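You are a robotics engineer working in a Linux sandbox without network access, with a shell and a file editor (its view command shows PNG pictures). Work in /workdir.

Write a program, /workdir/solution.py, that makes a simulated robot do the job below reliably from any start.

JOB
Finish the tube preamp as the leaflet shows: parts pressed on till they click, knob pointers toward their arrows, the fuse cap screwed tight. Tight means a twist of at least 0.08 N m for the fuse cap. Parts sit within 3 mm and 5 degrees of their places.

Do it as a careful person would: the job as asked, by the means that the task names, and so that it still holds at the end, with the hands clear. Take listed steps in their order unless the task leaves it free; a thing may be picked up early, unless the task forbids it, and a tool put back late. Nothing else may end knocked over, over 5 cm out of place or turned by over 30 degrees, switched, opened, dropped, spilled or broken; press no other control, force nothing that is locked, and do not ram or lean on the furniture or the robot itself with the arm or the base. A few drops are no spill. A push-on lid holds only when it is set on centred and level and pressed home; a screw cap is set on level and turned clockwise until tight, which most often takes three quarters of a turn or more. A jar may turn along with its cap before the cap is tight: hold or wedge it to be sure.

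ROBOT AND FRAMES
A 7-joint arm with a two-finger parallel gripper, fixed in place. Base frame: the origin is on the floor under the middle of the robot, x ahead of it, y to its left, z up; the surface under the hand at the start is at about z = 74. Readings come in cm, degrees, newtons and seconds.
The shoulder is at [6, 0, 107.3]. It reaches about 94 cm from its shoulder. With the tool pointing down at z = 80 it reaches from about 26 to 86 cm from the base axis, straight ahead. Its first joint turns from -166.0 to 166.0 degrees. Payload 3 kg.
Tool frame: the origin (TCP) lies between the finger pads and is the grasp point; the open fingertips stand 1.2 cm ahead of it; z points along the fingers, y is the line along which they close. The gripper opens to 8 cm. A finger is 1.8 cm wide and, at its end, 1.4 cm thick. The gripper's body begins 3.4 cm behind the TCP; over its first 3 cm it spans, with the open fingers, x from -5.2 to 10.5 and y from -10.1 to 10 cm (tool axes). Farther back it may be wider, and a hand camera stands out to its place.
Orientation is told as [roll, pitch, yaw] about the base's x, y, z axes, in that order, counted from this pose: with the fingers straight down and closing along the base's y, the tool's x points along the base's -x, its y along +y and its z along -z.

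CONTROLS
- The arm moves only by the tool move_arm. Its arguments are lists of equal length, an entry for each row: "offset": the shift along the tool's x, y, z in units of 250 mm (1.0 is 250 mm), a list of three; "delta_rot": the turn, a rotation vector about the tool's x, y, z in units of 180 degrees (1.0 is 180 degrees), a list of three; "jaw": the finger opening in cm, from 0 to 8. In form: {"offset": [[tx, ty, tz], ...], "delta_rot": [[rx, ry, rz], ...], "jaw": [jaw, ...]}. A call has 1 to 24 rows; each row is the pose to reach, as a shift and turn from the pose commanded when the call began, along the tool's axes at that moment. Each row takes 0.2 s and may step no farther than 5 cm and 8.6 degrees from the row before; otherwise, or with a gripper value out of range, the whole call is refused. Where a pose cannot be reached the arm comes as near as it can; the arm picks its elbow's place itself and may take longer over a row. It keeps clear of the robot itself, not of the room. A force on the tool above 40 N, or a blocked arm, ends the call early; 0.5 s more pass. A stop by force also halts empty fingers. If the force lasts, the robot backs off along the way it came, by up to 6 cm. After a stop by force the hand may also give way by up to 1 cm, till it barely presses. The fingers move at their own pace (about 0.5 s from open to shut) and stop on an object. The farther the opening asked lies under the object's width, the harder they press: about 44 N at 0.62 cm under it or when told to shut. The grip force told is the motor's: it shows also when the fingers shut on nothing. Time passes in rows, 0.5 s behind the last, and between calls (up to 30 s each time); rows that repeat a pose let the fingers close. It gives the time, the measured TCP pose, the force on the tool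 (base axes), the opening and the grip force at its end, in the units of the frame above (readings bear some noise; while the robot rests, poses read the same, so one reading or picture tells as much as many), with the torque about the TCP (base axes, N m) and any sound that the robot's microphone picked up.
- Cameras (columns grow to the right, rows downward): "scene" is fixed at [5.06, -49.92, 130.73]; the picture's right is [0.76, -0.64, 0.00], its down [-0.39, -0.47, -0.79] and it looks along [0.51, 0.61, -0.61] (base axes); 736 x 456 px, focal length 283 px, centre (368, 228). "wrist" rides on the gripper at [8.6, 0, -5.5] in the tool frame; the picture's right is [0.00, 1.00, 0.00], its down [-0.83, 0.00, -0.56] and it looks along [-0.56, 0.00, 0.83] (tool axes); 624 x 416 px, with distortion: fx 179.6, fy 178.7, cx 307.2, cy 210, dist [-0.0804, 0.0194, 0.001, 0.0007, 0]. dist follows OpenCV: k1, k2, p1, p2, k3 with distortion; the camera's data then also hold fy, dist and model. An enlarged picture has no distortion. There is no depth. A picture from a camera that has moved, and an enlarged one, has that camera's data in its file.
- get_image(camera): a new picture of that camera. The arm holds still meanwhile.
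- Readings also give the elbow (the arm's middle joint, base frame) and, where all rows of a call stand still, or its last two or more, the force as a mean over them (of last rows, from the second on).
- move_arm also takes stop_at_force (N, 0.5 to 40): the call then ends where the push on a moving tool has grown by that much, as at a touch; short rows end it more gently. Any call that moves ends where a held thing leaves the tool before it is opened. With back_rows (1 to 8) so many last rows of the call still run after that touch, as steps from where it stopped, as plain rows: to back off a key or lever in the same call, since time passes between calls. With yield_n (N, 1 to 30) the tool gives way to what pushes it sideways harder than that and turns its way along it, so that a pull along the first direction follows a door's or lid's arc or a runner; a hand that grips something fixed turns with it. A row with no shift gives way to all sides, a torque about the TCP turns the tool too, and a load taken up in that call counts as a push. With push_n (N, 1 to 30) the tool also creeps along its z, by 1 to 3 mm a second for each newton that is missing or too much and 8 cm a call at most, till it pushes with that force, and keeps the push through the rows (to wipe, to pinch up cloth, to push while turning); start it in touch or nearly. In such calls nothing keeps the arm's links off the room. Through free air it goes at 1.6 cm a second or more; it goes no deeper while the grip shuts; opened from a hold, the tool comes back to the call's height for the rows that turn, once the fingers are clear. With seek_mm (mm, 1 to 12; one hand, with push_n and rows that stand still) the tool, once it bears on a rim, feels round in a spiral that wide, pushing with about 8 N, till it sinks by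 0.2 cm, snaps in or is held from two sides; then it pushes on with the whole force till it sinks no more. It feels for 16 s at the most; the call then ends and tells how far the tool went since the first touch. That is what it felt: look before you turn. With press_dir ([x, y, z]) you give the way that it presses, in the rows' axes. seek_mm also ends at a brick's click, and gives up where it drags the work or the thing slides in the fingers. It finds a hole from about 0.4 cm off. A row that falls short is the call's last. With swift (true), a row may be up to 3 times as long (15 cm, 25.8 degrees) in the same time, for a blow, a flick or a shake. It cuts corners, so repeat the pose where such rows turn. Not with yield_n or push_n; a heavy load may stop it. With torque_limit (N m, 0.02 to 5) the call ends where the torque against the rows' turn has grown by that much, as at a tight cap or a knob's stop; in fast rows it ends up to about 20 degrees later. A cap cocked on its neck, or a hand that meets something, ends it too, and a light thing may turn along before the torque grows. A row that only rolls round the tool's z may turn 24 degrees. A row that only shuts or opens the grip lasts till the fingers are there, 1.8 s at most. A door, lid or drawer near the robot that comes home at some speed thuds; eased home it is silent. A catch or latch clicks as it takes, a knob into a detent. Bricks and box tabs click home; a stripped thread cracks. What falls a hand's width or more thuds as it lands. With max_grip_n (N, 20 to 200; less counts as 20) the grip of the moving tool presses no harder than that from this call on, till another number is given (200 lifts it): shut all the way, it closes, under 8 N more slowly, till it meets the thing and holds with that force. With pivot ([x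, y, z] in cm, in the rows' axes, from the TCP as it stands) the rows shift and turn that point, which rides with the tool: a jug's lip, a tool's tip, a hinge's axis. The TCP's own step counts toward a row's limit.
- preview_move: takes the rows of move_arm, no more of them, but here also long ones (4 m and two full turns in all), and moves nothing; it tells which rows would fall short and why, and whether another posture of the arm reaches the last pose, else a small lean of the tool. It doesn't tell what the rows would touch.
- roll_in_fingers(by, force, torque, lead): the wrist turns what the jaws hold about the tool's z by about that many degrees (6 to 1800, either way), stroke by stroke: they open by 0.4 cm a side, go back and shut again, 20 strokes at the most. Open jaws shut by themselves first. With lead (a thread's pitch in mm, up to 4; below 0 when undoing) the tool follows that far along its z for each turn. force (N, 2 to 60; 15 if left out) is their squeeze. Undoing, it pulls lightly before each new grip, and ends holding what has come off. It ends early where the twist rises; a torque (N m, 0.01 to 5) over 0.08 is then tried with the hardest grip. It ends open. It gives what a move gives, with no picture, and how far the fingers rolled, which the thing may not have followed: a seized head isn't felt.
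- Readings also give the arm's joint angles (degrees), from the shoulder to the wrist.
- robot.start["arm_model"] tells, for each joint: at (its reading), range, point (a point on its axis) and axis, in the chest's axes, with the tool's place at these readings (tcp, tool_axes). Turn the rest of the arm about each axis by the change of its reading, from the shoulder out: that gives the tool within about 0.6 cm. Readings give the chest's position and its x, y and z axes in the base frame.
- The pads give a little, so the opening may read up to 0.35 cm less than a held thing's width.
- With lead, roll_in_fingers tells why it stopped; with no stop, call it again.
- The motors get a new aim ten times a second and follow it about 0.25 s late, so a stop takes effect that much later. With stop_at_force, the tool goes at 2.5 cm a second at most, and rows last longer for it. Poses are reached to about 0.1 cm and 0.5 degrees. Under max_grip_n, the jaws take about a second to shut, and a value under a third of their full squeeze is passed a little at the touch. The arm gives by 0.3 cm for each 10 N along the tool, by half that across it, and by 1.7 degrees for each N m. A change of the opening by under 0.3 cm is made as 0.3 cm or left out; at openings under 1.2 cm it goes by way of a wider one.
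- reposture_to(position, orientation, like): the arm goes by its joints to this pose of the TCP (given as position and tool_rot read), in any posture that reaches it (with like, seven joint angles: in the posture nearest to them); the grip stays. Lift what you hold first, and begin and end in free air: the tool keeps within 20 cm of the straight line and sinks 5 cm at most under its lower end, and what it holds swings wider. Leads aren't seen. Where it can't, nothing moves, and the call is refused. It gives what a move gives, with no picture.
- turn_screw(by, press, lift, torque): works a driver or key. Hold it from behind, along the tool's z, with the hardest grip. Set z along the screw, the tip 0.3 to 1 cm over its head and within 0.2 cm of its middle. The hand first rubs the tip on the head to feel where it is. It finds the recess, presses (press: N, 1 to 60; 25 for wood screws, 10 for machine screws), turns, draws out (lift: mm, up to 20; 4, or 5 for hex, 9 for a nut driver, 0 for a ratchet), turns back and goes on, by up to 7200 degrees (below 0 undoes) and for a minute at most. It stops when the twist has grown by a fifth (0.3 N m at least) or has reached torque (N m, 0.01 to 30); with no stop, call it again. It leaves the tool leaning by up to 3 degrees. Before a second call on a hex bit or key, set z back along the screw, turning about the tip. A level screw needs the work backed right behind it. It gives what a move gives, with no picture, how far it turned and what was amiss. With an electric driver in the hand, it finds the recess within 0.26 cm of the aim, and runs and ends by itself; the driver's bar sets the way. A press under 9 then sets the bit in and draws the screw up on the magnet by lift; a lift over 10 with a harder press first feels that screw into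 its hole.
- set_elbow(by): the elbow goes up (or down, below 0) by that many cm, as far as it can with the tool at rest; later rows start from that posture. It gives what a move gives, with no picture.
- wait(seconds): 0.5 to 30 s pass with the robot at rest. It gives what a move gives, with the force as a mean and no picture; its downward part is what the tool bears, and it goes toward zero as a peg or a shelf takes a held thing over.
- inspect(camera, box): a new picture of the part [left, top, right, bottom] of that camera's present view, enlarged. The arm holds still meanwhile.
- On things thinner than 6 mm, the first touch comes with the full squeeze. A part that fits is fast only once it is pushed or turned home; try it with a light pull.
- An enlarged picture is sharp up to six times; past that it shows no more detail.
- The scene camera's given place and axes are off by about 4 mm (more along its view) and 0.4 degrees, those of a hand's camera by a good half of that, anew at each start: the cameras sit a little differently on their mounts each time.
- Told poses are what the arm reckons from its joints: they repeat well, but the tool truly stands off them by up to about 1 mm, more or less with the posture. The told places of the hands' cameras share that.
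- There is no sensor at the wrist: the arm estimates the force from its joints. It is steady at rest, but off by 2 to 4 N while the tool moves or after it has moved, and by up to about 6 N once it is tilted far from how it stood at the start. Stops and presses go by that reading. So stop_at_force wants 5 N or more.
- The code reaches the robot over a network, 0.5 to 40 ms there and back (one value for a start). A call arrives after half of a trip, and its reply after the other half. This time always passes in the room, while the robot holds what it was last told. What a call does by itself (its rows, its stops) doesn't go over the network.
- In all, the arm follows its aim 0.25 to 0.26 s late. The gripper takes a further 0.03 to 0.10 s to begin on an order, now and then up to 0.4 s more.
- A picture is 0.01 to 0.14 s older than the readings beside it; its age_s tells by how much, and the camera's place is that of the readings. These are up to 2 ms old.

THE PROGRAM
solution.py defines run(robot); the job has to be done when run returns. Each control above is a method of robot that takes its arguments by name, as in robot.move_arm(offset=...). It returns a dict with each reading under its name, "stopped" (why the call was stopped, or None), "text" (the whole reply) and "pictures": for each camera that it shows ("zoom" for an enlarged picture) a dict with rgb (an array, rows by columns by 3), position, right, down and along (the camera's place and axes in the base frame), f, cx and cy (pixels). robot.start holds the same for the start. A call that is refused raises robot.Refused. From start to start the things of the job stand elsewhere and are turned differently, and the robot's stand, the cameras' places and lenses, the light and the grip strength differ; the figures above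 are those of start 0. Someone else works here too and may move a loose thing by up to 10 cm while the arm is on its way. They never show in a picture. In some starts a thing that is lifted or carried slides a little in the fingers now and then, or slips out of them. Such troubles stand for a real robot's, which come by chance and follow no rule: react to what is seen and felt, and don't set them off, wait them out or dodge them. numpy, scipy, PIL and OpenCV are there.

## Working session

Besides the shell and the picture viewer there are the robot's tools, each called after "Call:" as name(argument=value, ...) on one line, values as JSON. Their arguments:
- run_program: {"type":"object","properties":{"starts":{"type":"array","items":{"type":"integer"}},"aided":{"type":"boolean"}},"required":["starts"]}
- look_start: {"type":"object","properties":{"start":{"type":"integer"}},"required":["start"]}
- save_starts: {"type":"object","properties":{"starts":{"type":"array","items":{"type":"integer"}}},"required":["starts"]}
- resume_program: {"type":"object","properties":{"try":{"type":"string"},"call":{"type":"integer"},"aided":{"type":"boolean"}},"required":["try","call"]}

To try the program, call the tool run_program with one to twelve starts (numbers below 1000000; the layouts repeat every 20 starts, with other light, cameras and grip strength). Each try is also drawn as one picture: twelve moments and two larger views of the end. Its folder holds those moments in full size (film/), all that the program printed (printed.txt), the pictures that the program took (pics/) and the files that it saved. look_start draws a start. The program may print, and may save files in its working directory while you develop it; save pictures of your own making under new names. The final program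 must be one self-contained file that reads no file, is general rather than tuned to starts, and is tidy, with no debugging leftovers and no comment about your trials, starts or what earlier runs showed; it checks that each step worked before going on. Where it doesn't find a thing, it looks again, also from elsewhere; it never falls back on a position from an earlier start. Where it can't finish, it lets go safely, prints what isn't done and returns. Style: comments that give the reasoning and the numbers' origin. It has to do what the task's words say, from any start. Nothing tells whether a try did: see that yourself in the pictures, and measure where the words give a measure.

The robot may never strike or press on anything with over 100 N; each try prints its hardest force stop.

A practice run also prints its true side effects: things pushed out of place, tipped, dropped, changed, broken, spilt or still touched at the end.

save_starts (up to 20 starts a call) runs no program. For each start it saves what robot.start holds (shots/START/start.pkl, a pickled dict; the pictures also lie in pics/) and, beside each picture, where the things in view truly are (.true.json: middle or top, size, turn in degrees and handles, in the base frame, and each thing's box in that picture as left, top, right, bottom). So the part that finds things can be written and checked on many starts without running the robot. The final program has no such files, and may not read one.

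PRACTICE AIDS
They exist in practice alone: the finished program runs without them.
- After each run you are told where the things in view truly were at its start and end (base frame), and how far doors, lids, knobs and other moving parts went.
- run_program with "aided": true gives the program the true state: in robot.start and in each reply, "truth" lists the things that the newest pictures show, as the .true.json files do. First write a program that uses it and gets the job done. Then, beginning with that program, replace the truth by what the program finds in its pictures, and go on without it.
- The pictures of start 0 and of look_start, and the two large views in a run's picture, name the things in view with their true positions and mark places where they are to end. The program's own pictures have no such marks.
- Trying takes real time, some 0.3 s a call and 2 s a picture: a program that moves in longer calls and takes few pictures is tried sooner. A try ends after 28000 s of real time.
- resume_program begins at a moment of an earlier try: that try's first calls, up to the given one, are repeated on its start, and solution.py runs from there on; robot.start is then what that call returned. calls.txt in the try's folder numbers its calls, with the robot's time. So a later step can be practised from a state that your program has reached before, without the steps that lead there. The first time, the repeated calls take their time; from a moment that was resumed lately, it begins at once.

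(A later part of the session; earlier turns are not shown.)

```bash
cd /workdir; ls; wc -l src/*.py; cat src/80_job.py
```

```text
dev
pics
runs
shots
solution.py
src
start0
   174 src/10_geometry.py
   207 src/20_vision.py
   232 src/30_shapes.py
   292 src/40_finding.py
   214 src/50_arm.py
   395 src/60_planning.py
   262 src/70_looking.py
   344 src/80_job.py
  2120 total
# ---------------------------------------------------------------------------------------------
# The job
# ---------------------------------------------------------------------------------------------

GRIP_FORCE = 45  # holds against the hardest press, and does no harm to glass
LIGHT_PUSH = 9  # clear of the force reading's wander, and too little to force anything
TIGHT = 0.12  # N m: half as much again as is asked of the cap
GIVE = np.array([0.015, 0.015, 0.03])  # how far the arm gives for each N, by the manual
POINTER_ERROR = 2.5  # half of what is allowed; a pointer is read to within 1 degree
SEEN = 0.3  # a single view fits a part that is there to 0.45 or more, and bare ground to 0.2


def is_at(frame, seat):
    """Whether a part is in a seat, as nearly as a fit tells; heights are the less sure."""
    return length((frame - seat)[:3, 3] * (1, 1, 0.5)) < 0.5


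class Builder(Scout):
    """Takes the parts, and sets them down or installs them."""

    def refit(self, part):
        """A part's pose by one picture from where the hand is, and whether it is as expected."""
        kind, solids = part.kind, self.world.solids(part)
        views = [self.look(part.middle, kind.height / 2 + 2)]
        if part.upright:
            frame, sure = fit_standing(kind, part.frame, views, solids)
        else:
            frame, sure = fit_part(kind, part.frame, views, solids, spread=LOOSE / 3)
        return frame, (sure > SEEN and length(point_of(frame, kind.middle) - part.middle) < 0.5
                       and length(turn_between(part.frame, frame)) < 12)

    def grasp(self, part, grip):
        arm, world, kind = self.arm, self.world, part.kind
        arm.jaw = grip.opening
        taking, out, in_hand = grip.taking, way_out(grip.taking), np.linalg.inv(grip.pose)
        self.travel(shifted(taking, HOVER * out))
        frame, as_expected = self.refit(part)  # it may have been moved since it was last seen
        if not as_expected and not part.confirmed:
            before, part.lost = part.middle, True
            self.find(part)
            part.confirmed = length(part.middle - before) < 0.3
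            raise Trouble(f"the {kind.name} was not as it had been seen")
        if as_expected and part.upright:
            taking = shifted(taking, (frame - part.frame)[:3, 3])
            in_hand, part.frame = in_hand @ pose(spin(Z, turn_between(part.frame, frame)[2])), frame
        part.confirmed = False
        there = arm.feel_to(shifted(taking, 1.5 * out)) and arm.feel_to(taking)
        if there:
            if kind is FUSE and not part.upright:  # so thin that the fingertips have to touch down
                self.touch_down(shifted(taking, -0.4 * Z))
            arm.set_jaw(0, max_grip_n=GRIP_FORCE)
        # The pads give by up to 0.35; a crooked part reads wider.
        if not there or not grip.width - 0.4 < arm.width < max(grip.width, 2 * kind.radius) + 0.6:
            part.lost = True
            if there:
                world.blanks.append(part.middle)
            self.let_go(grip.opening)
            raise Trouble(f"the fingers did not get hold of the {kind.name}")
        # The fingers centre the part along y, but not across that.
        missed = (taking[:3, 3] - arm.tool[:3, 3]) @ arm.tool[:3, :3]
        world.held, world.grip, world.in_hand = part, grip, shifted(in_hand, missed * (1, 0, 1))

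    def touch_down(self, goal):
        """Moves in rows so short that it ends within a few newtons of a touch."""
        self.arm.move(goal, 0.12, stop_at_force=7)

    def rise(self):
        """Draws the hand up, at first slowly."""
        arm = self.arm
        for way, step in ((2.5, 0.5), (HOVER - 2.5, 1.5)):
            if not arm.move(shifted(arm.tool, way * way_out(arm.tool)), step):
                return

    def let_go(self, opening):
        self.arm.set_jaw(opening)
        self.world.held = None
        self.rise()

    def follow_slide(self):
        """Corrects the held part's pose in the fingers if a picture shows that it has slid.

        Between flat pads it can only slide along them and swivel about their normal. Both run
        partly along the camera's sight, so they are measured to no better than 0.2 and 4
        degrees, and to twice that on a part that is held from the side.
        """
        arm, world = self.arm, self.world
        kind, expected = world.held.kind, arm.tool @ world.in_hand
        view = arm.look(point_of(expected, kind.middle), kind.height / 2 + 1.5)
        fits = [fit(kind, shifted(expected, -sunk * Z), [view], (0.3, 0.05, 0.3, 0.3, 5, 0.3),
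                    (0.3, *FINE_REACHES), about=arm.tool) for sunk in np.arange(0, 2.1, 0.25)]
        # The true pose meets a third more edges than a wrong one, on average.
        seen, sure = max(fits, key=lambda fitted: fitted[1] * (1.15 if fitted is fits[0] else 1))
        slide = max(length((seen - expected)[:3, 3]) / 0.35,
                    length(turn_between(expected, seen)) / 5.5)
        if sure < SEEN or slide < 1 + world.grip.lean / 70:
            return False
        world.in_hand = np.linalg.inv(arm.tool) @ seen
        return True

    def holding_at(self, frame):
        """The tool's pose that has the held part at a pose."""
        return frame @ np.linalg.inv(self.world.in_hand)

    def bring_over(self, socket, height):
        """Carries the held part to that height over a socket, till neither it nor the chassis
        has shifted on the way; returns the pose that it is to be lowered to."""
        measured = False
        for _ in range(6):
            goal = self.planner.goal_of_held(socket)
            self.travel(self.holding_at(shifted(goal, height * Z)))
            if not measured and not self.chassis_in_place(socket):
                self.measure_chassis()
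                measured = True
            elif not self.follow_slide():
                return goal
        raise Trouble(f"the {self.world.held.kind.name} could not be lined up")

    def set_down(self, goal):
        arm, world, part = self.arm, self.world, self.world.held
        self.travel(self.holding_at(shifted(goal, 3 * Z)))
        arm.feel_to(self.holding_at(shifted(goal, 0.5 * Z)))
        self.touch_down(self.holding_at(shifted(goal, -0.8 * Z)))
        self.check_hold()
        part.frame = shifted(goal, (arm.tool @ world.in_hand - goal)[:3, 3] * (1, 1, 0))
        self.let_go(world.grip.opening + 0.6)
        # It may roll; and which way a knob points, or which end of the cap is up, is best seen now.
        part.lost = not part.upright or part.kind.squat

    def put_aside(self):
        """Frees the hand after a mishap, after which the part is looked at afresh."""
        part = self.world.held
        self.set_down(self.planner.goal_of_held(None))
        part.lost = True

    def install(self, socket):
        arm, world, kind = self.arm, self.world, self.world.held.kind
        # Its foot first meets the socket, or what stands in it already.
        inner = [other for other in world.parts if other.socket == socket]
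        entry = max([kind.rim] + [other.kind.home + other.kind.height for other in inner])
        entry -= kind.home
        goal = self.bring_over(socket, max(entry + 1.5, 6))
        since = len(arm.sounds)
        arm.feel_to(self.holding_at(shifted(goal, (entry + 0.6) * Z)))
        self.check_hold()
        arm.settle(self.holding_at(shifted(goal, (entry + 0.5) * Z)))
        self.check_hold()
        home = self.lower_in(goal, since) and (kind in (FUSE, FUSE_CAP) or self.press_home(since))
        # Loaded, the arm would jump when the fingers open.
        arm.move(shifted(arm.tool, GIVE * arm.force))
        if arm.heard("pop", since):  # the sound of a catch that lets go: that of a shield's tube
            home = False
            for other in inner:
                other.socket = None
        if not home:
            arm.move(shifted(arm.tool, (entry + 2) * Z), 0.5)
            self.check_hold()
            raise Trouble(f"the {kind.name} did not go home")
        self.finish(goal, socket)

    def push(self, rows, force, relief=0.0, **options):
        """Presses straight down, however the tool leans, with its aim shifted by `relief`."""
        arm = self.arm
        arm.follow(np.tile(shifted(arm.tool, relief), (rows, 1, 1)), push_n=force,
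                   press_dir=(-arm.tool[2, :3]).tolist(), **options)
        self.check_hold()

    def lower_in(self, goal, since):
        """Lowers the held part into its socket, seeking the way in where it bears on the rim;
        returns whether it has clicked, or come to rest more than half way in."""
        def height():
            return (arm.tool @ self.world.in_hand - goal)[2, 3]

        arm, kind, searches = self.arm, self.world.held.kind, 0
        # Deeper than 1.5 below its seat, it has no socket under it.
        while height() > -1.5 and not (arm.heard("snap", since) or arm.heard("pop", since)):
            before = height()
            self.push(int(np.clip(before / 0.35 + 3, 4, 20)), LIGHT_PUSH)  # it creeps 0.35 a row
            if before - height() > 0.3:
                continue
            if height() < (kind.rim - kind.home) / 2:
                return not arm.heard("pop", since)
            searches += 1
            if searches > 4:
                break
            if not (kind is SHIELD and searches < 4 and self.centre_shield(goal)):
                self.push(3, LIGHT_PUSH, seek_mm=4)
        return arm.heard("snap", since) and not arm.heard("pop", since)

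    def centre_shield(self, goal):
        """Centres a shield that bears on its socket's rim, if the camera can see it there.

        It goes on within 0.1 of the middle, but from 0.25 off it levers the tube out of its
        catch, with less force than the arm can feel. So a blind search is the last resort.
        """
        arm, socket = self.arm, goal[:3, 3] - SHIELD.home * Z
        view = arm.look(socket + Z, 3.5)
        facing = pose(spin(Z, bearing_of(view.eye - socket)), socket)
        (flange, foot), shares = zip(*[
            fit(arc, facing, [view], (0.2, 0.2, *[0.01] * 4), FINE_REACHES, self.world.on_deck())
            for arc in (FLANGE, SHIELD_FOOT)])
        offset = (foot - flange)[:3, 3]
        if min(shares) < 0.4 or length(offset) > 0.35:
            return False
        raised = shifted(arm.tool, 0.5 * Z)
        arm.move(raised)
        arm.settle(shifted(raised, -offset))
        return True

    def press_home(self, since):
        """Presses ever harder till the part clicks."""
        arm = self.arm
        for force in (16, 20, 24, 27, 30):
            if not arm.heard("snap", since):
                # Under load the arm strays sideways, which would jam the part.
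                self.push(8, force, GIVE * arm.force * (1, 1, 0))
        # The push ends at 30 N; each 0.1 farther adds about 3 N, short of the stop at 40.
        for _ in range(2):
            if not arm.heard("snap", since):
                arm.move(shifted(arm.tool, -0.1 * Z))
                arm.stay(3)
        return arm.heard("snap", since)

    def screw_tight(self):
        """Turns the cap, which takes about three turns, till the wrist feels the twist asked."""
        arm = self.arm
        for _ in range(4):
            arm.note(arm.robot.roll_in_fingers(by=700, force=20, torque=TIGHT, lead=1.2))
            if arm.stopped and "twist" in arm.stopped:
                return True
        return False

    def finish(self, seat, socket):
        """Leaves a part that is home, and checks that it stays so."""
        arm, world, part, kind = self.arm, self.world, self.world.held, self.world.held.kind
        since = len(arm.sounds)
        tight = kind is not FUSE_CAP or self.screw_tight()
        part.frame = seat
        self.let_go(world.grip.opening)
        if not tight or arm.heard("pop", since):
            part.lost = True
            raise Trouble(f"the {kind.name} is not fast")
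        if kind is FUSE or kind.pointer:  # no click tells that it is in, or where it points
            frame, as_expected = self.refit(part)
            if not as_expected:
                part.lost = True
                self.find(part)
                frame = part.frame
            if frame[2, 2] < UPRIGHT or not is_at(frame, seat):
                raise Trouble(f"the {kind.name} did not stay in its socket")
            part.frame = pose(frame[:3, :3], seat[:3, 3])
            if kind.pointer and abs(turn_between(seat, frame)[2]) > POINTER_ERROR:
                raise Trouble(f"the {kind.name} points beside its arrow")
        part.socket = socket

    def withstands_pull(self):
        """Tries the held part with about 12 N, which is well short of what undoes a catch."""
        arm, before = self.arm, self.arm.tool
        arm.move(shifted(before, 0.45 * Z), 0.15)
        risen = (arm.tool - before)[2, 3]
        arm.move(shifted(arm.tool, GIVE * arm.force))
        return risen < 0.25

    def make(self, move):
        """Makes a move. A part that proves to be fast in its socket already is left there."""
        arm, part = self.arm, move.part
        self.grasp(part, move.grip)
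        if move.socket and is_at(part.frame, move.goal) and self.withstands_pull():
            if part.kind.pointer:  # a knob turns freely on its shaft
                turn = spin(Z, turn_between(part.frame, move.goal)[2])
                arm.feel_to(pose(turn @ arm.tool[:3, :3], arm.tool[:3, 3]))
            return self.finish(move.goal, move.socket)
        self.rise()
        self.check_hold()
        return self.install(move.socket) if move.socket else self.set_down(move.goal)

    def advance(self, kind, socket):
        """Makes one move toward a socket or, with none given, toward standing the parts up."""
        world = self.world
        for part in world.loose():
            if part.lost:
                self.find(part)

        def urgency(part):
            """What has dropped only gets harder to reach as the chassis fills."""
            room = clearance(world.solids(part)[1:], part.middle[None] + Z, 9)
            return part.middle[2] > TABLE + DECK + 0.2, not part.upright, room

        parts = [part for part in world.loose(kind) if socket or not part.upright]
        for part in sorted(parts, key=urgency, reverse=True):
            if move := self.planner.next_move(part, socket):
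                return self.make(move)
        for part in parts:
            part.lost = True  # it may have been seen wrongly
        if parts:
            raise Trouble(f"no grip can be had on the {kind.name}")

    def attempt(self, action, *arguments):
        """Does something that may go wrong; what a mishap leaves in the hand is set down."""
        for _ in range(4):
            try:
                return action(*arguments)
            except Trouble as trouble:
                print(f"Trying again: {trouble}.")
            if not self.world.held:
                return None
            action, arguments = self.put_aside, ()
        raise GiveUp(f"the {self.world.held.kind.name} cannot be set down")

    def open_steps(self):
        return [step for step in STEPS if not self.world.installed(*step)]

    def work(self):
        world = self.world
        self.survey()
        # The tubes that lie about are stood up first, while nothing tall is on the chassis.
        for _ in range(20):
            if any(part.lost or not part.upright for part in world.loose(SMALL_TUBE)):
                self.attempt(self.advance, SMALL_TUBE, None)
        # A step that has come undone is taken up again before any later one.
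        attempts = Counter()
        while steps := self.open_steps():
            attempts[steps[0]] += 1
            if attempts[steps[0]] > 15:
                raise GiveUp(f"the {steps[0][0].name} cannot be installed")
            self.attempt(self.advance, *steps[0])

    def withdraw(self):
        """Raises the hand clear. What it still holds is first lowered till it bears, and left."""
        arm = self.arm
        if self.world.held:
            arm.feel_to(shifted(arm.tool, (TABLE - arm.tool[2, 3]) * Z))
            self.let_go(self.world.grip.opening)
        arm.move(at_least(arm.tool, TABLE + 24), 2.5)


def run(robot):
    builder = Builder(robot)
    try:
        builder.work()
    except (GiveUp, Trouble, robot.Refused) as reason:
        print(f"Stopping: {reason}.")
    builder.withdraw()
    missing = [kind.name for kind, _ in builder.open_steps()]
    print("Not installed: " + ", ".join(missing) if missing else "The preamp is finished.")
```

```bash
cd /workdir; cat src/10_geometry.py src/20_vision.py
```

```text
"""Finishes the tube preamp in the leaflet's order.

The wrist camera finds the chassis, the trays and the parts by fitting their outlines to its
pictures. A planner picks grips that clear everything found. Parts that lie on their side are
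first stood up on the mat; each is then taken from above, measured in the fingers, set into
its socket and pressed till it clicks.

Lengths are in cm, angles in degrees, forces in N. A pose is a 4 x 4 matrix.
"""
from collections import Counter
from copy import copy
from dataclasses import dataclass, replace
from functools import cached_property

import cv2
import numpy as np
from scipy.spatial.transform import Rotation

# ---------------------------------------------------------------------------------------------
# Geometry
# ---------------------------------------------------------------------------------------------

X, Y, Z = np.eye(3)
DOWN = np.diag([-1.0, 1.0, -1.0])  # the tool's axes at roll = pitch = yaw = 0


def length(v):
    return np.linalg.norm(v, axis=-1)


def unit(v):
    return v / np.maximum(length(v), 1e-9)[..., None]


def wrap(angle):
    return (angle + 180) % 360 - 180


def angle_of(cosine):
    return np.degrees(np.arccos(np.clip(cosine, -1, 1)))


def bearing_of(v):
    """The direction of vectors as seen from above, counted from x toward y."""
    return np.degrees(np.arctan2(v[..., 1], v[..., 0]))


def spin(axis, angle):
    """Rotation matrices about an axis, for one angle or an array of them."""
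    vectors = np.asarray(angle, float)[..., None] * axis
    matrices = Rotation.from_rotvec(vectors.reshape(-1, 3), degrees=True).as_matrix()
    return matrices.reshape(vectors.shape + (3,))


def pose(rotation=np.eye(3), place=(0, 0, 0)):
    """Poses from rotations and places, which are broadcast against each other."""
    shape = np.broadcast_shapes(np.shape(rotation)[:-2], np.shape(place)[:-1])
    out = np.tile(np.eye(4), shape + (1, 1))
    out[..., :3, :3], out[..., :3, 3] = rotation, place
    return out


def shifted(poses, by):
    return pose(poses[..., :3, :3], poses[..., :3, 3] + by)


def at_least(frame, height):
    return shifted(frame, Z * max(height - frame[2, 3], 0))


def carry(poses, points):
    """Points (n x 3) given in the poses' frames, in the frame that the poses are given in."""
    return points @ np.swapaxes(poses[..., :3, :3], -1, -2) + poses[..., None, :3, 3]


def point_of(poses, point):
    return poses[..., :3, :3] @ np.asarray(point, float) + poses[..., :3, 3]


def turn_between(start, end):
    """The rotation vectors, in the start's axes, that lead from one pose to others."""
    change = np.swapaxes(start[..., :3, :3], -1, -2) @ end[..., :3, :3]
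    return Rotation.from_matrix(change).as_rotvec(degrees=True)


def swing(start, end):
    """The shortest rotation that takes one unit vector to another."""
    axis = np.cross(start, end)
    if length(axis) < 1e-6:
        axis = np.cross(start, X if abs(start[0]) < 0.9 else Y)
    return spin(unit(axis), angle_of(start @ end))


def grid(*axes):
    """Every combination of the given values, one to a row."""
    return np.stack(np.meshgrid(*axes, indexing="ij"), -1).reshape(-1, len(axes)).astype(float)


@dataclass
class Solid:
    """A box, or the cylinder along z that fits into it, about the origin of its frame."""
    frame: np.ndarray
    half: np.ndarray
    is_round: bool = False

    def at(self, frame):
        return Solid(frame @ self.frame, self.half, self.is_round)

    def distance(self, points):
        """The signed distance of points from the surface."""
        local = np.abs((points - self.frame[:3, 3]) @ self.frame[:3, :3])
        x, y, z = np.moveaxis(local, -1, 0)
        if self.is_round:
            over = [np.hypot(x, y) - self.half[0], z - self.half[2]]
        else:
            over = [x - self.half[0], y - self.half[1], z - self.half[2]]
        outside = np.sqrt(sum(np.maximum(d, 0) ** 2 for d in over))
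        return outside + np.minimum(np.maximum.reduce(over), 0)

    def skin(self, spacing):
        """Points on the surface, about `spacing` apart."""
        counts = 2 * np.ceil(self.half / spacing).astype(int) + 1
        cube = grid(*[np.linspace(-1, 1, n) for n in counts])
        cube = cube[np.abs(cube).max(1) == 1]
        if self.is_round:
            cube[:, :2] = unit(cube[:, :2]) * np.abs(cube[:, :2]).max(1, keepdims=True)
        return carry(self.frame, cube * self.half)

    def hides(self, points, eye):
        """Whether the lines of sight from the points to the eye pass through this solid.

        The first 0.1 of each line is left out, so that an edge is not hidden by its own body.
        """
        start = (points - self.frame[:3, 3]) @ self.frame[:3, :3]
        way = (eye - points) @ self.frame[:3, :3] + 1e-9
        cuts = np.array([-self.half - start, self.half - start]) / way
        enter = np.maximum(cuts.min(0).max(1), 0.1 / length(way))
        leave = np.minimum(cuts.max(0).min(1), 1)
        if not self.is_round:
            return enter < leave
        nearest = -(start[:, :2] * way[:, :2]).sum(1) / (way[:, :2] ** 2).sum(1)
        nearest = start + np.clip(nearest, enter, leave)[:, None] * way
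        return (enter < leave) & (length(nearest[:, :2]) < self.half[0])


def box(x, y, z):
    """The box between the given bounds."""
    low, high = np.array([x, y, z], float).T
    return Solid(pose(place=(low + high) / 2), (high - low) / 2)


def post(x, y, radius, z):
    """An upright cylinder between the bounds z."""
    half = np.array([radius, radius, (z[1] - z[0]) / 2])
    return Solid(pose(place=(x, y, (z[0] + z[1]) / 2)), half, True)


def clearance(solids, points, enough):
    """The least distance from the solids of each group of points (the last axis but one).

    Distances are followed only up to `enough`, so that groups can be skipped by their bounds.
    """
    groups = points.reshape((-1,) + points.shape[-2:])
    columns = np.ascontiguousarray(groups.transpose(2, 0, 1))
    low, high = columns.min(2).T, columns.max(2).T
    middles = np.reshape([solid.frame[:3, 3] for solid in solids], (-1, 1, 3))
    extents = np.reshape([np.abs(solid.frame[:3, :3]) @ solid.half for solid in solids], (-1, 1, 3))
    gaps = (np.maximum(low - middles, middles - high) - extents).max(2)
    least = np.full(len(groups), float(enough))
    for index in np.flatnonzero((gaps < enough).any(1)):
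        near = gaps[index] < np.maximum(least, 0)
        if near.any():
            least[near] = np.minimum(least[near], solids[index].distance(groups[near]).min(1))
    return least.reshape(points.shape[:-2])
# ---------------------------------------------------------------------------------------------
# Fitting outlines to pictures
# ---------------------------------------------------------------------------------------------

# An outline is an array with a row for each point: place (3), tangent (3), style, weight.
# The style says what a picture shows there: any step in colour, a step that is lighter on the
# left or on the right of the tangent, or a thin light line.
STEP, LIGHT_LEFT, LIGHT_RIGHT, STROKE = 0, 1, -1, 2

FAINT = 0.025  # a step in tone that counts half: about three times the cameras' grain

# How far the wrist camera may sit off its told place (cm) and axes (degrees), by the manual.
MOUNT_SPREAD = np.array([0.12, 0.12, 0.3, 0.15, 0.15, 0.15])


def ring(x, y, z, radius, style=STEP, count=24):
    out = spin(Z, np.arange(count) * 360 / count)[:, :, 0]
    return np.c_[[x, y, z] + radius * out, np.cross(Z, out), np.full(count, style), np.ones(count)]


def line(start, end, style=STEP, count=12):
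    way = np.subtract(end, start, dtype=float)
    points = start + (np.arange(count)[:, None] + 0.5) / count * way
    return np.c_[points, np.tile(unit(way), (count, 1)), np.full(count, style), np.ones(count)]


def rectangle(x, y, z, style=STEP, inset=0.0):
    """A level rectangle, run anticlockwise, without the `inset` next to each corner."""
    corners = np.array([[x[0], y[0], z], [x[1], y[0], z], [x[1], y[1], z], [x[0], y[1], z]])
    return np.vstack([line(a + inset * unit(b - a), b - inset * unit(b - a), style, 16)
                      for a, b in zip(corners, np.roll(corners, -1, 0))])


def shade_and_hues(tone):
    red, green, blue = np.moveaxis(np.asarray(tone, np.float32), -1, 0)
    lightness = (red + green + blue) / 3 + 1e-3
    return np.stack([np.log(lightness + 0.05), (red - blue) / lightness,
                     (green - (red + blue) / 2) / lightness], -1)


class View:
    """A picture without distortion, and where it was taken from.

    `mount` corrects the camera's told place and axes; all wrist views share one such array.
    `hand` holds the solids of the robot's own hand, which hide what lies behind them.
    `light` is the factor by which the light and the camera tint each channel's tone.
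    """

    def __init__(self, picture, mount, hand=(), light=1.0):
        # The square root evens out the grain between dark and light places.
        tone = np.sqrt(picture["rgb"].astype(np.float32) / 255)
        self.tone = cv2.GaussianBlur(tone, (0, 0), 0.9)
        self.told_eye = np.array(picture["position"], float)
        self.told_axes = Rotation.from_matrix(
            [picture["right"], picture["down"], picture["along"]]).as_matrix()
        self.focal = picture["f"]
        self.centre = np.array([picture["cx"], picture["cy"]]) - 0.5  # told from pixel corners
        self.mount, self.hand, self.light = mount, list(hand), light
        self.tints = {}

    @property
    def eye(self):
        return self.told_eye + self.mount[:3] @ self.told_axes

    @property
    def axes(self):
        return Rotation.from_rotvec(self.mount[3:], degrees=True).as_matrix() @ self.told_axes

    @property
    def scale(self):
        """Pixels to the cm, on the bench in the middle of the picture."""
        return self.focal * abs(self.axes[2, 2] / (self.eye[2] - TABLE))

    @cached_property
    def plain(self):
        """This view without its thin light lines: the mat's grid mimics a dark part's edges."""
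        size = 2 * int(0.14 * self.scale) + 3
        plain = copy(self)
        plain.tints = {}
        plain.tone = cv2.morphologyEx(self.tone, cv2.MORPH_OPEN,
                                      cv2.getStructuringElement(cv2.MORPH_ELLIPSE, (size, size)))
        return plain

    def project(self, points):
        seen = (points - self.eye) @ self.axes.T
        return self.centre + self.focal * seen[..., :2] / np.maximum(seen[..., 2:], 0.1)

    def contains(self, pixels):
        height, width = self.tone.shape[:2]
        return ((pixels > 2) & (pixels < (width - 3, height - 3))).all(-1)

    def shows(self, points, solids=()):
        """Whether the points are in the picture, and hidden neither by solids nor the hand."""
        shown, eye = self.contains(self.project(points)), self.eye
        for solid in [*solids, *self.hand]:
            shown &= ~solid.hides(points, eye)
        return shown

    def sample(self, pixels, image=None):
        """The tone, or another image of the same size, at any array of pixel places."""
        image = self.tone if image is None else image
        count = pixels.size // 2
        rows = np.zeros((count // 1024 + 1, 1024, 2), np.float32)  # remap wants a modest 2-D map
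        rows.reshape(-1, 2)[:count] = pixels.reshape(-1, 2)
        values = cv2.remap(image, rows, None, cv2.INTER_LINEAR, borderMode=cv2.BORDER_REPLICATE)
        return values.reshape(-1, image.shape[2])[:count].reshape(*pixels.shape[:-1], image.shape[2])

    def tint(self, tone, gloss):
        """An image of how nearly (0 to 1) each pixel has a tone.

        Shade changes the lightness by a fifth or so, and the hues for each unit of it hardly at
        all: by what the grain leaves, and by a part of their own strength. Reflections change
        all three by the factor `gloss` more.
        """
        if tone not in self.tints:
            known = shade_and_hues(tone)
            strength = max(length(known[1:]) - 0.1, 0)
            leeway = np.array([0.2, 0.05, 0.014]) + strength * np.array([0.25, 0.35, 0.15])
            seen = shade_and_hues(cv2.GaussianBlur(self.tone, (0, 0), 1.3) / self.light)
            miss = (((seen - known) / leeway / gloss) ** 2).sum(-1, keepdims=True)
            self.tints[tone] = np.float32(np.exp(-miss))
        return self.tints[tone]

    def edges_near(self, outline, reach):
        """Looks across the outline for the nearest clear edge, within about `reach` cm.

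        Returns the normals in the picture, how far along them the edges lie, how well each
        counts (0 to 1), and the reach in pixels.
        """
        points, style = outline[:, :3], outline[:, 6:7]
        pixels = self.project(points)
        tangent = unit(self.project(points + 0.01 * outline[:, 3:6]) - pixels)
        normal = tangent[:, ::-1] * (1, -1)
        width = max(reach * self.focal / np.median(length(points - self.eye)), 0.9)
        steps = np.arange(-int(2.5 * width) - 3, int(2.5 * width) + 4.0)
        across = pixels[:, None] + steps[:, None] * normal[:, None]
        strip = sum(self.sample(across + k * tangent[:, None]) for k in (-1.5, 0, 1.5)) / 3
        rise = strip[:, 3:-1] - strip[:, 1:-3]
        ridge = (2 * strip[:, 2:-2] - strip[:, 4:] - strip[:, :-4]).mean(2)
        signed = np.maximum(np.where(style == STROKE, ridge, style * rise.mean(2)), 0)
        strength = np.where(style == STEP, np.sqrt((rise ** 2).mean(2)), signed)
        before, here, after = strength[:, :-2], strength[:, 1:-1], strength[:, 2:]
        bend = np.minimum(before - 2 * here + after, -1e-9)
        offset = steps[3:-3] + np.clip((before - after) / (2 * bend), -0.5, 0.5)
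        worth = ((here >= before) & (here > after)) * here ** 2 / (here ** 2 + FAINT ** 2)
        worth = worth * np.exp(-(offset / width) ** 2 / 2)
        best = np.arange(len(worth)), worth.argmax(1)
        return normal, offset[best], worth[best], width


def visible_outline(shape, frame, view, solids):
    """The outline of a shape at a pose, as far as the view can show it."""
    rows = shape.outline(point_of(np.linalg.inv(frame), view.eye))
    rows = np.c_[carry(frame, rows[:, :3]), rows[:, 3:6] @ frame[:3, :3].T, rows[:, 6:]]
    return rows[view.shows(rows[:, :3], solids)]


def fit(shape, frame, views, spread, reaches, solids=(), about=None, calibrate=False):
    """Moves a shape till its outline lies on the views' edges (Gauss-Newton with a prior).

    `spread` is how far it may be off in shift and turn, along and about the axes of the pose
    `about` (the base's axes at the shape's middle, if left out). There is a round for each of
    the shrinking `reaches`. With `calibrate`, the camera's mount is corrected as well.
    Returns the pose, and the share of the outline that met an edge in the last round.
    """
    about = pose(place=point_of(frame, shape.middle)) if about is None else about
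    pivot, axes = about[:3, 3], about[:3, :3]
    stiffness = np.r_[spread, MOUNT_SPREAD * calibrate + 1e-6] ** -2.0
    moved, first_mount = np.zeros(6), views[0].mount.copy()
    for reach in reaches:
        matrix = np.diag(stiffness)
        pull = -stiffness * np.r_[moved, views[0].mount - first_mount]
        met = total = 0.0
        for view in views:
            rows = visible_outline(shape, frame, view, solids)
            if len(rows) == 0:
                continue
            normal, offset, worth, width = view.edges_near(rows, reach)
            seen = (rows[:, :3] - view.eye) @ view.axes.T
            # The pixels that each point moves along its normal for a cm, in the camera's axes.
            slope = np.c_[normal, -(normal * seen[:, :2]).sum(1) / seen[:, 2]]
            slope *= view.focal / seen[:, 2:]
            shift = slope @ view.axes
            turn = np.radians(np.cross(rows[:, :3] - pivot, shift))
            jacobian = np.c_[shift @ axes, turn @ axes, -slope, np.radians(np.cross(seen, slope))]
            weighted = jacobian.T * worth * rows[:, 7] / width ** 2
            matrix += weighted @ jacobian
            pull += weighted @ offset
            met, total = met + worth @ rows[:, 7], total + rows[:, 7].sum()
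        step = np.linalg.solve(matrix, pull)
        moved += step[:6]
        rotation = Rotation.from_rotvec(axes @ step[3:6], degrees=True).as_matrix()
        frame = pose(rotation, pivot + axes @ step[:3] - rotation @ pivot) @ frame
        pivot = pivot + axes @ step[:3]
        if calibrate:
            views[0].mount += step[6:]
    # A shape of which next to nothing shows has not been found.
    return frame, met / max(total, 25)


def plan_view(views, points):
    """The mean tone that the views show at points, and whether any of them shows each."""
    total, count = 0.0, 0.0
    for view in views:
        shown = view.shows(points)[:, None]
        total, count = total + shown * view.sample(view.project(points)), count + shown
    return total / np.maximum(count, 1), count[:, 0] > 0
```

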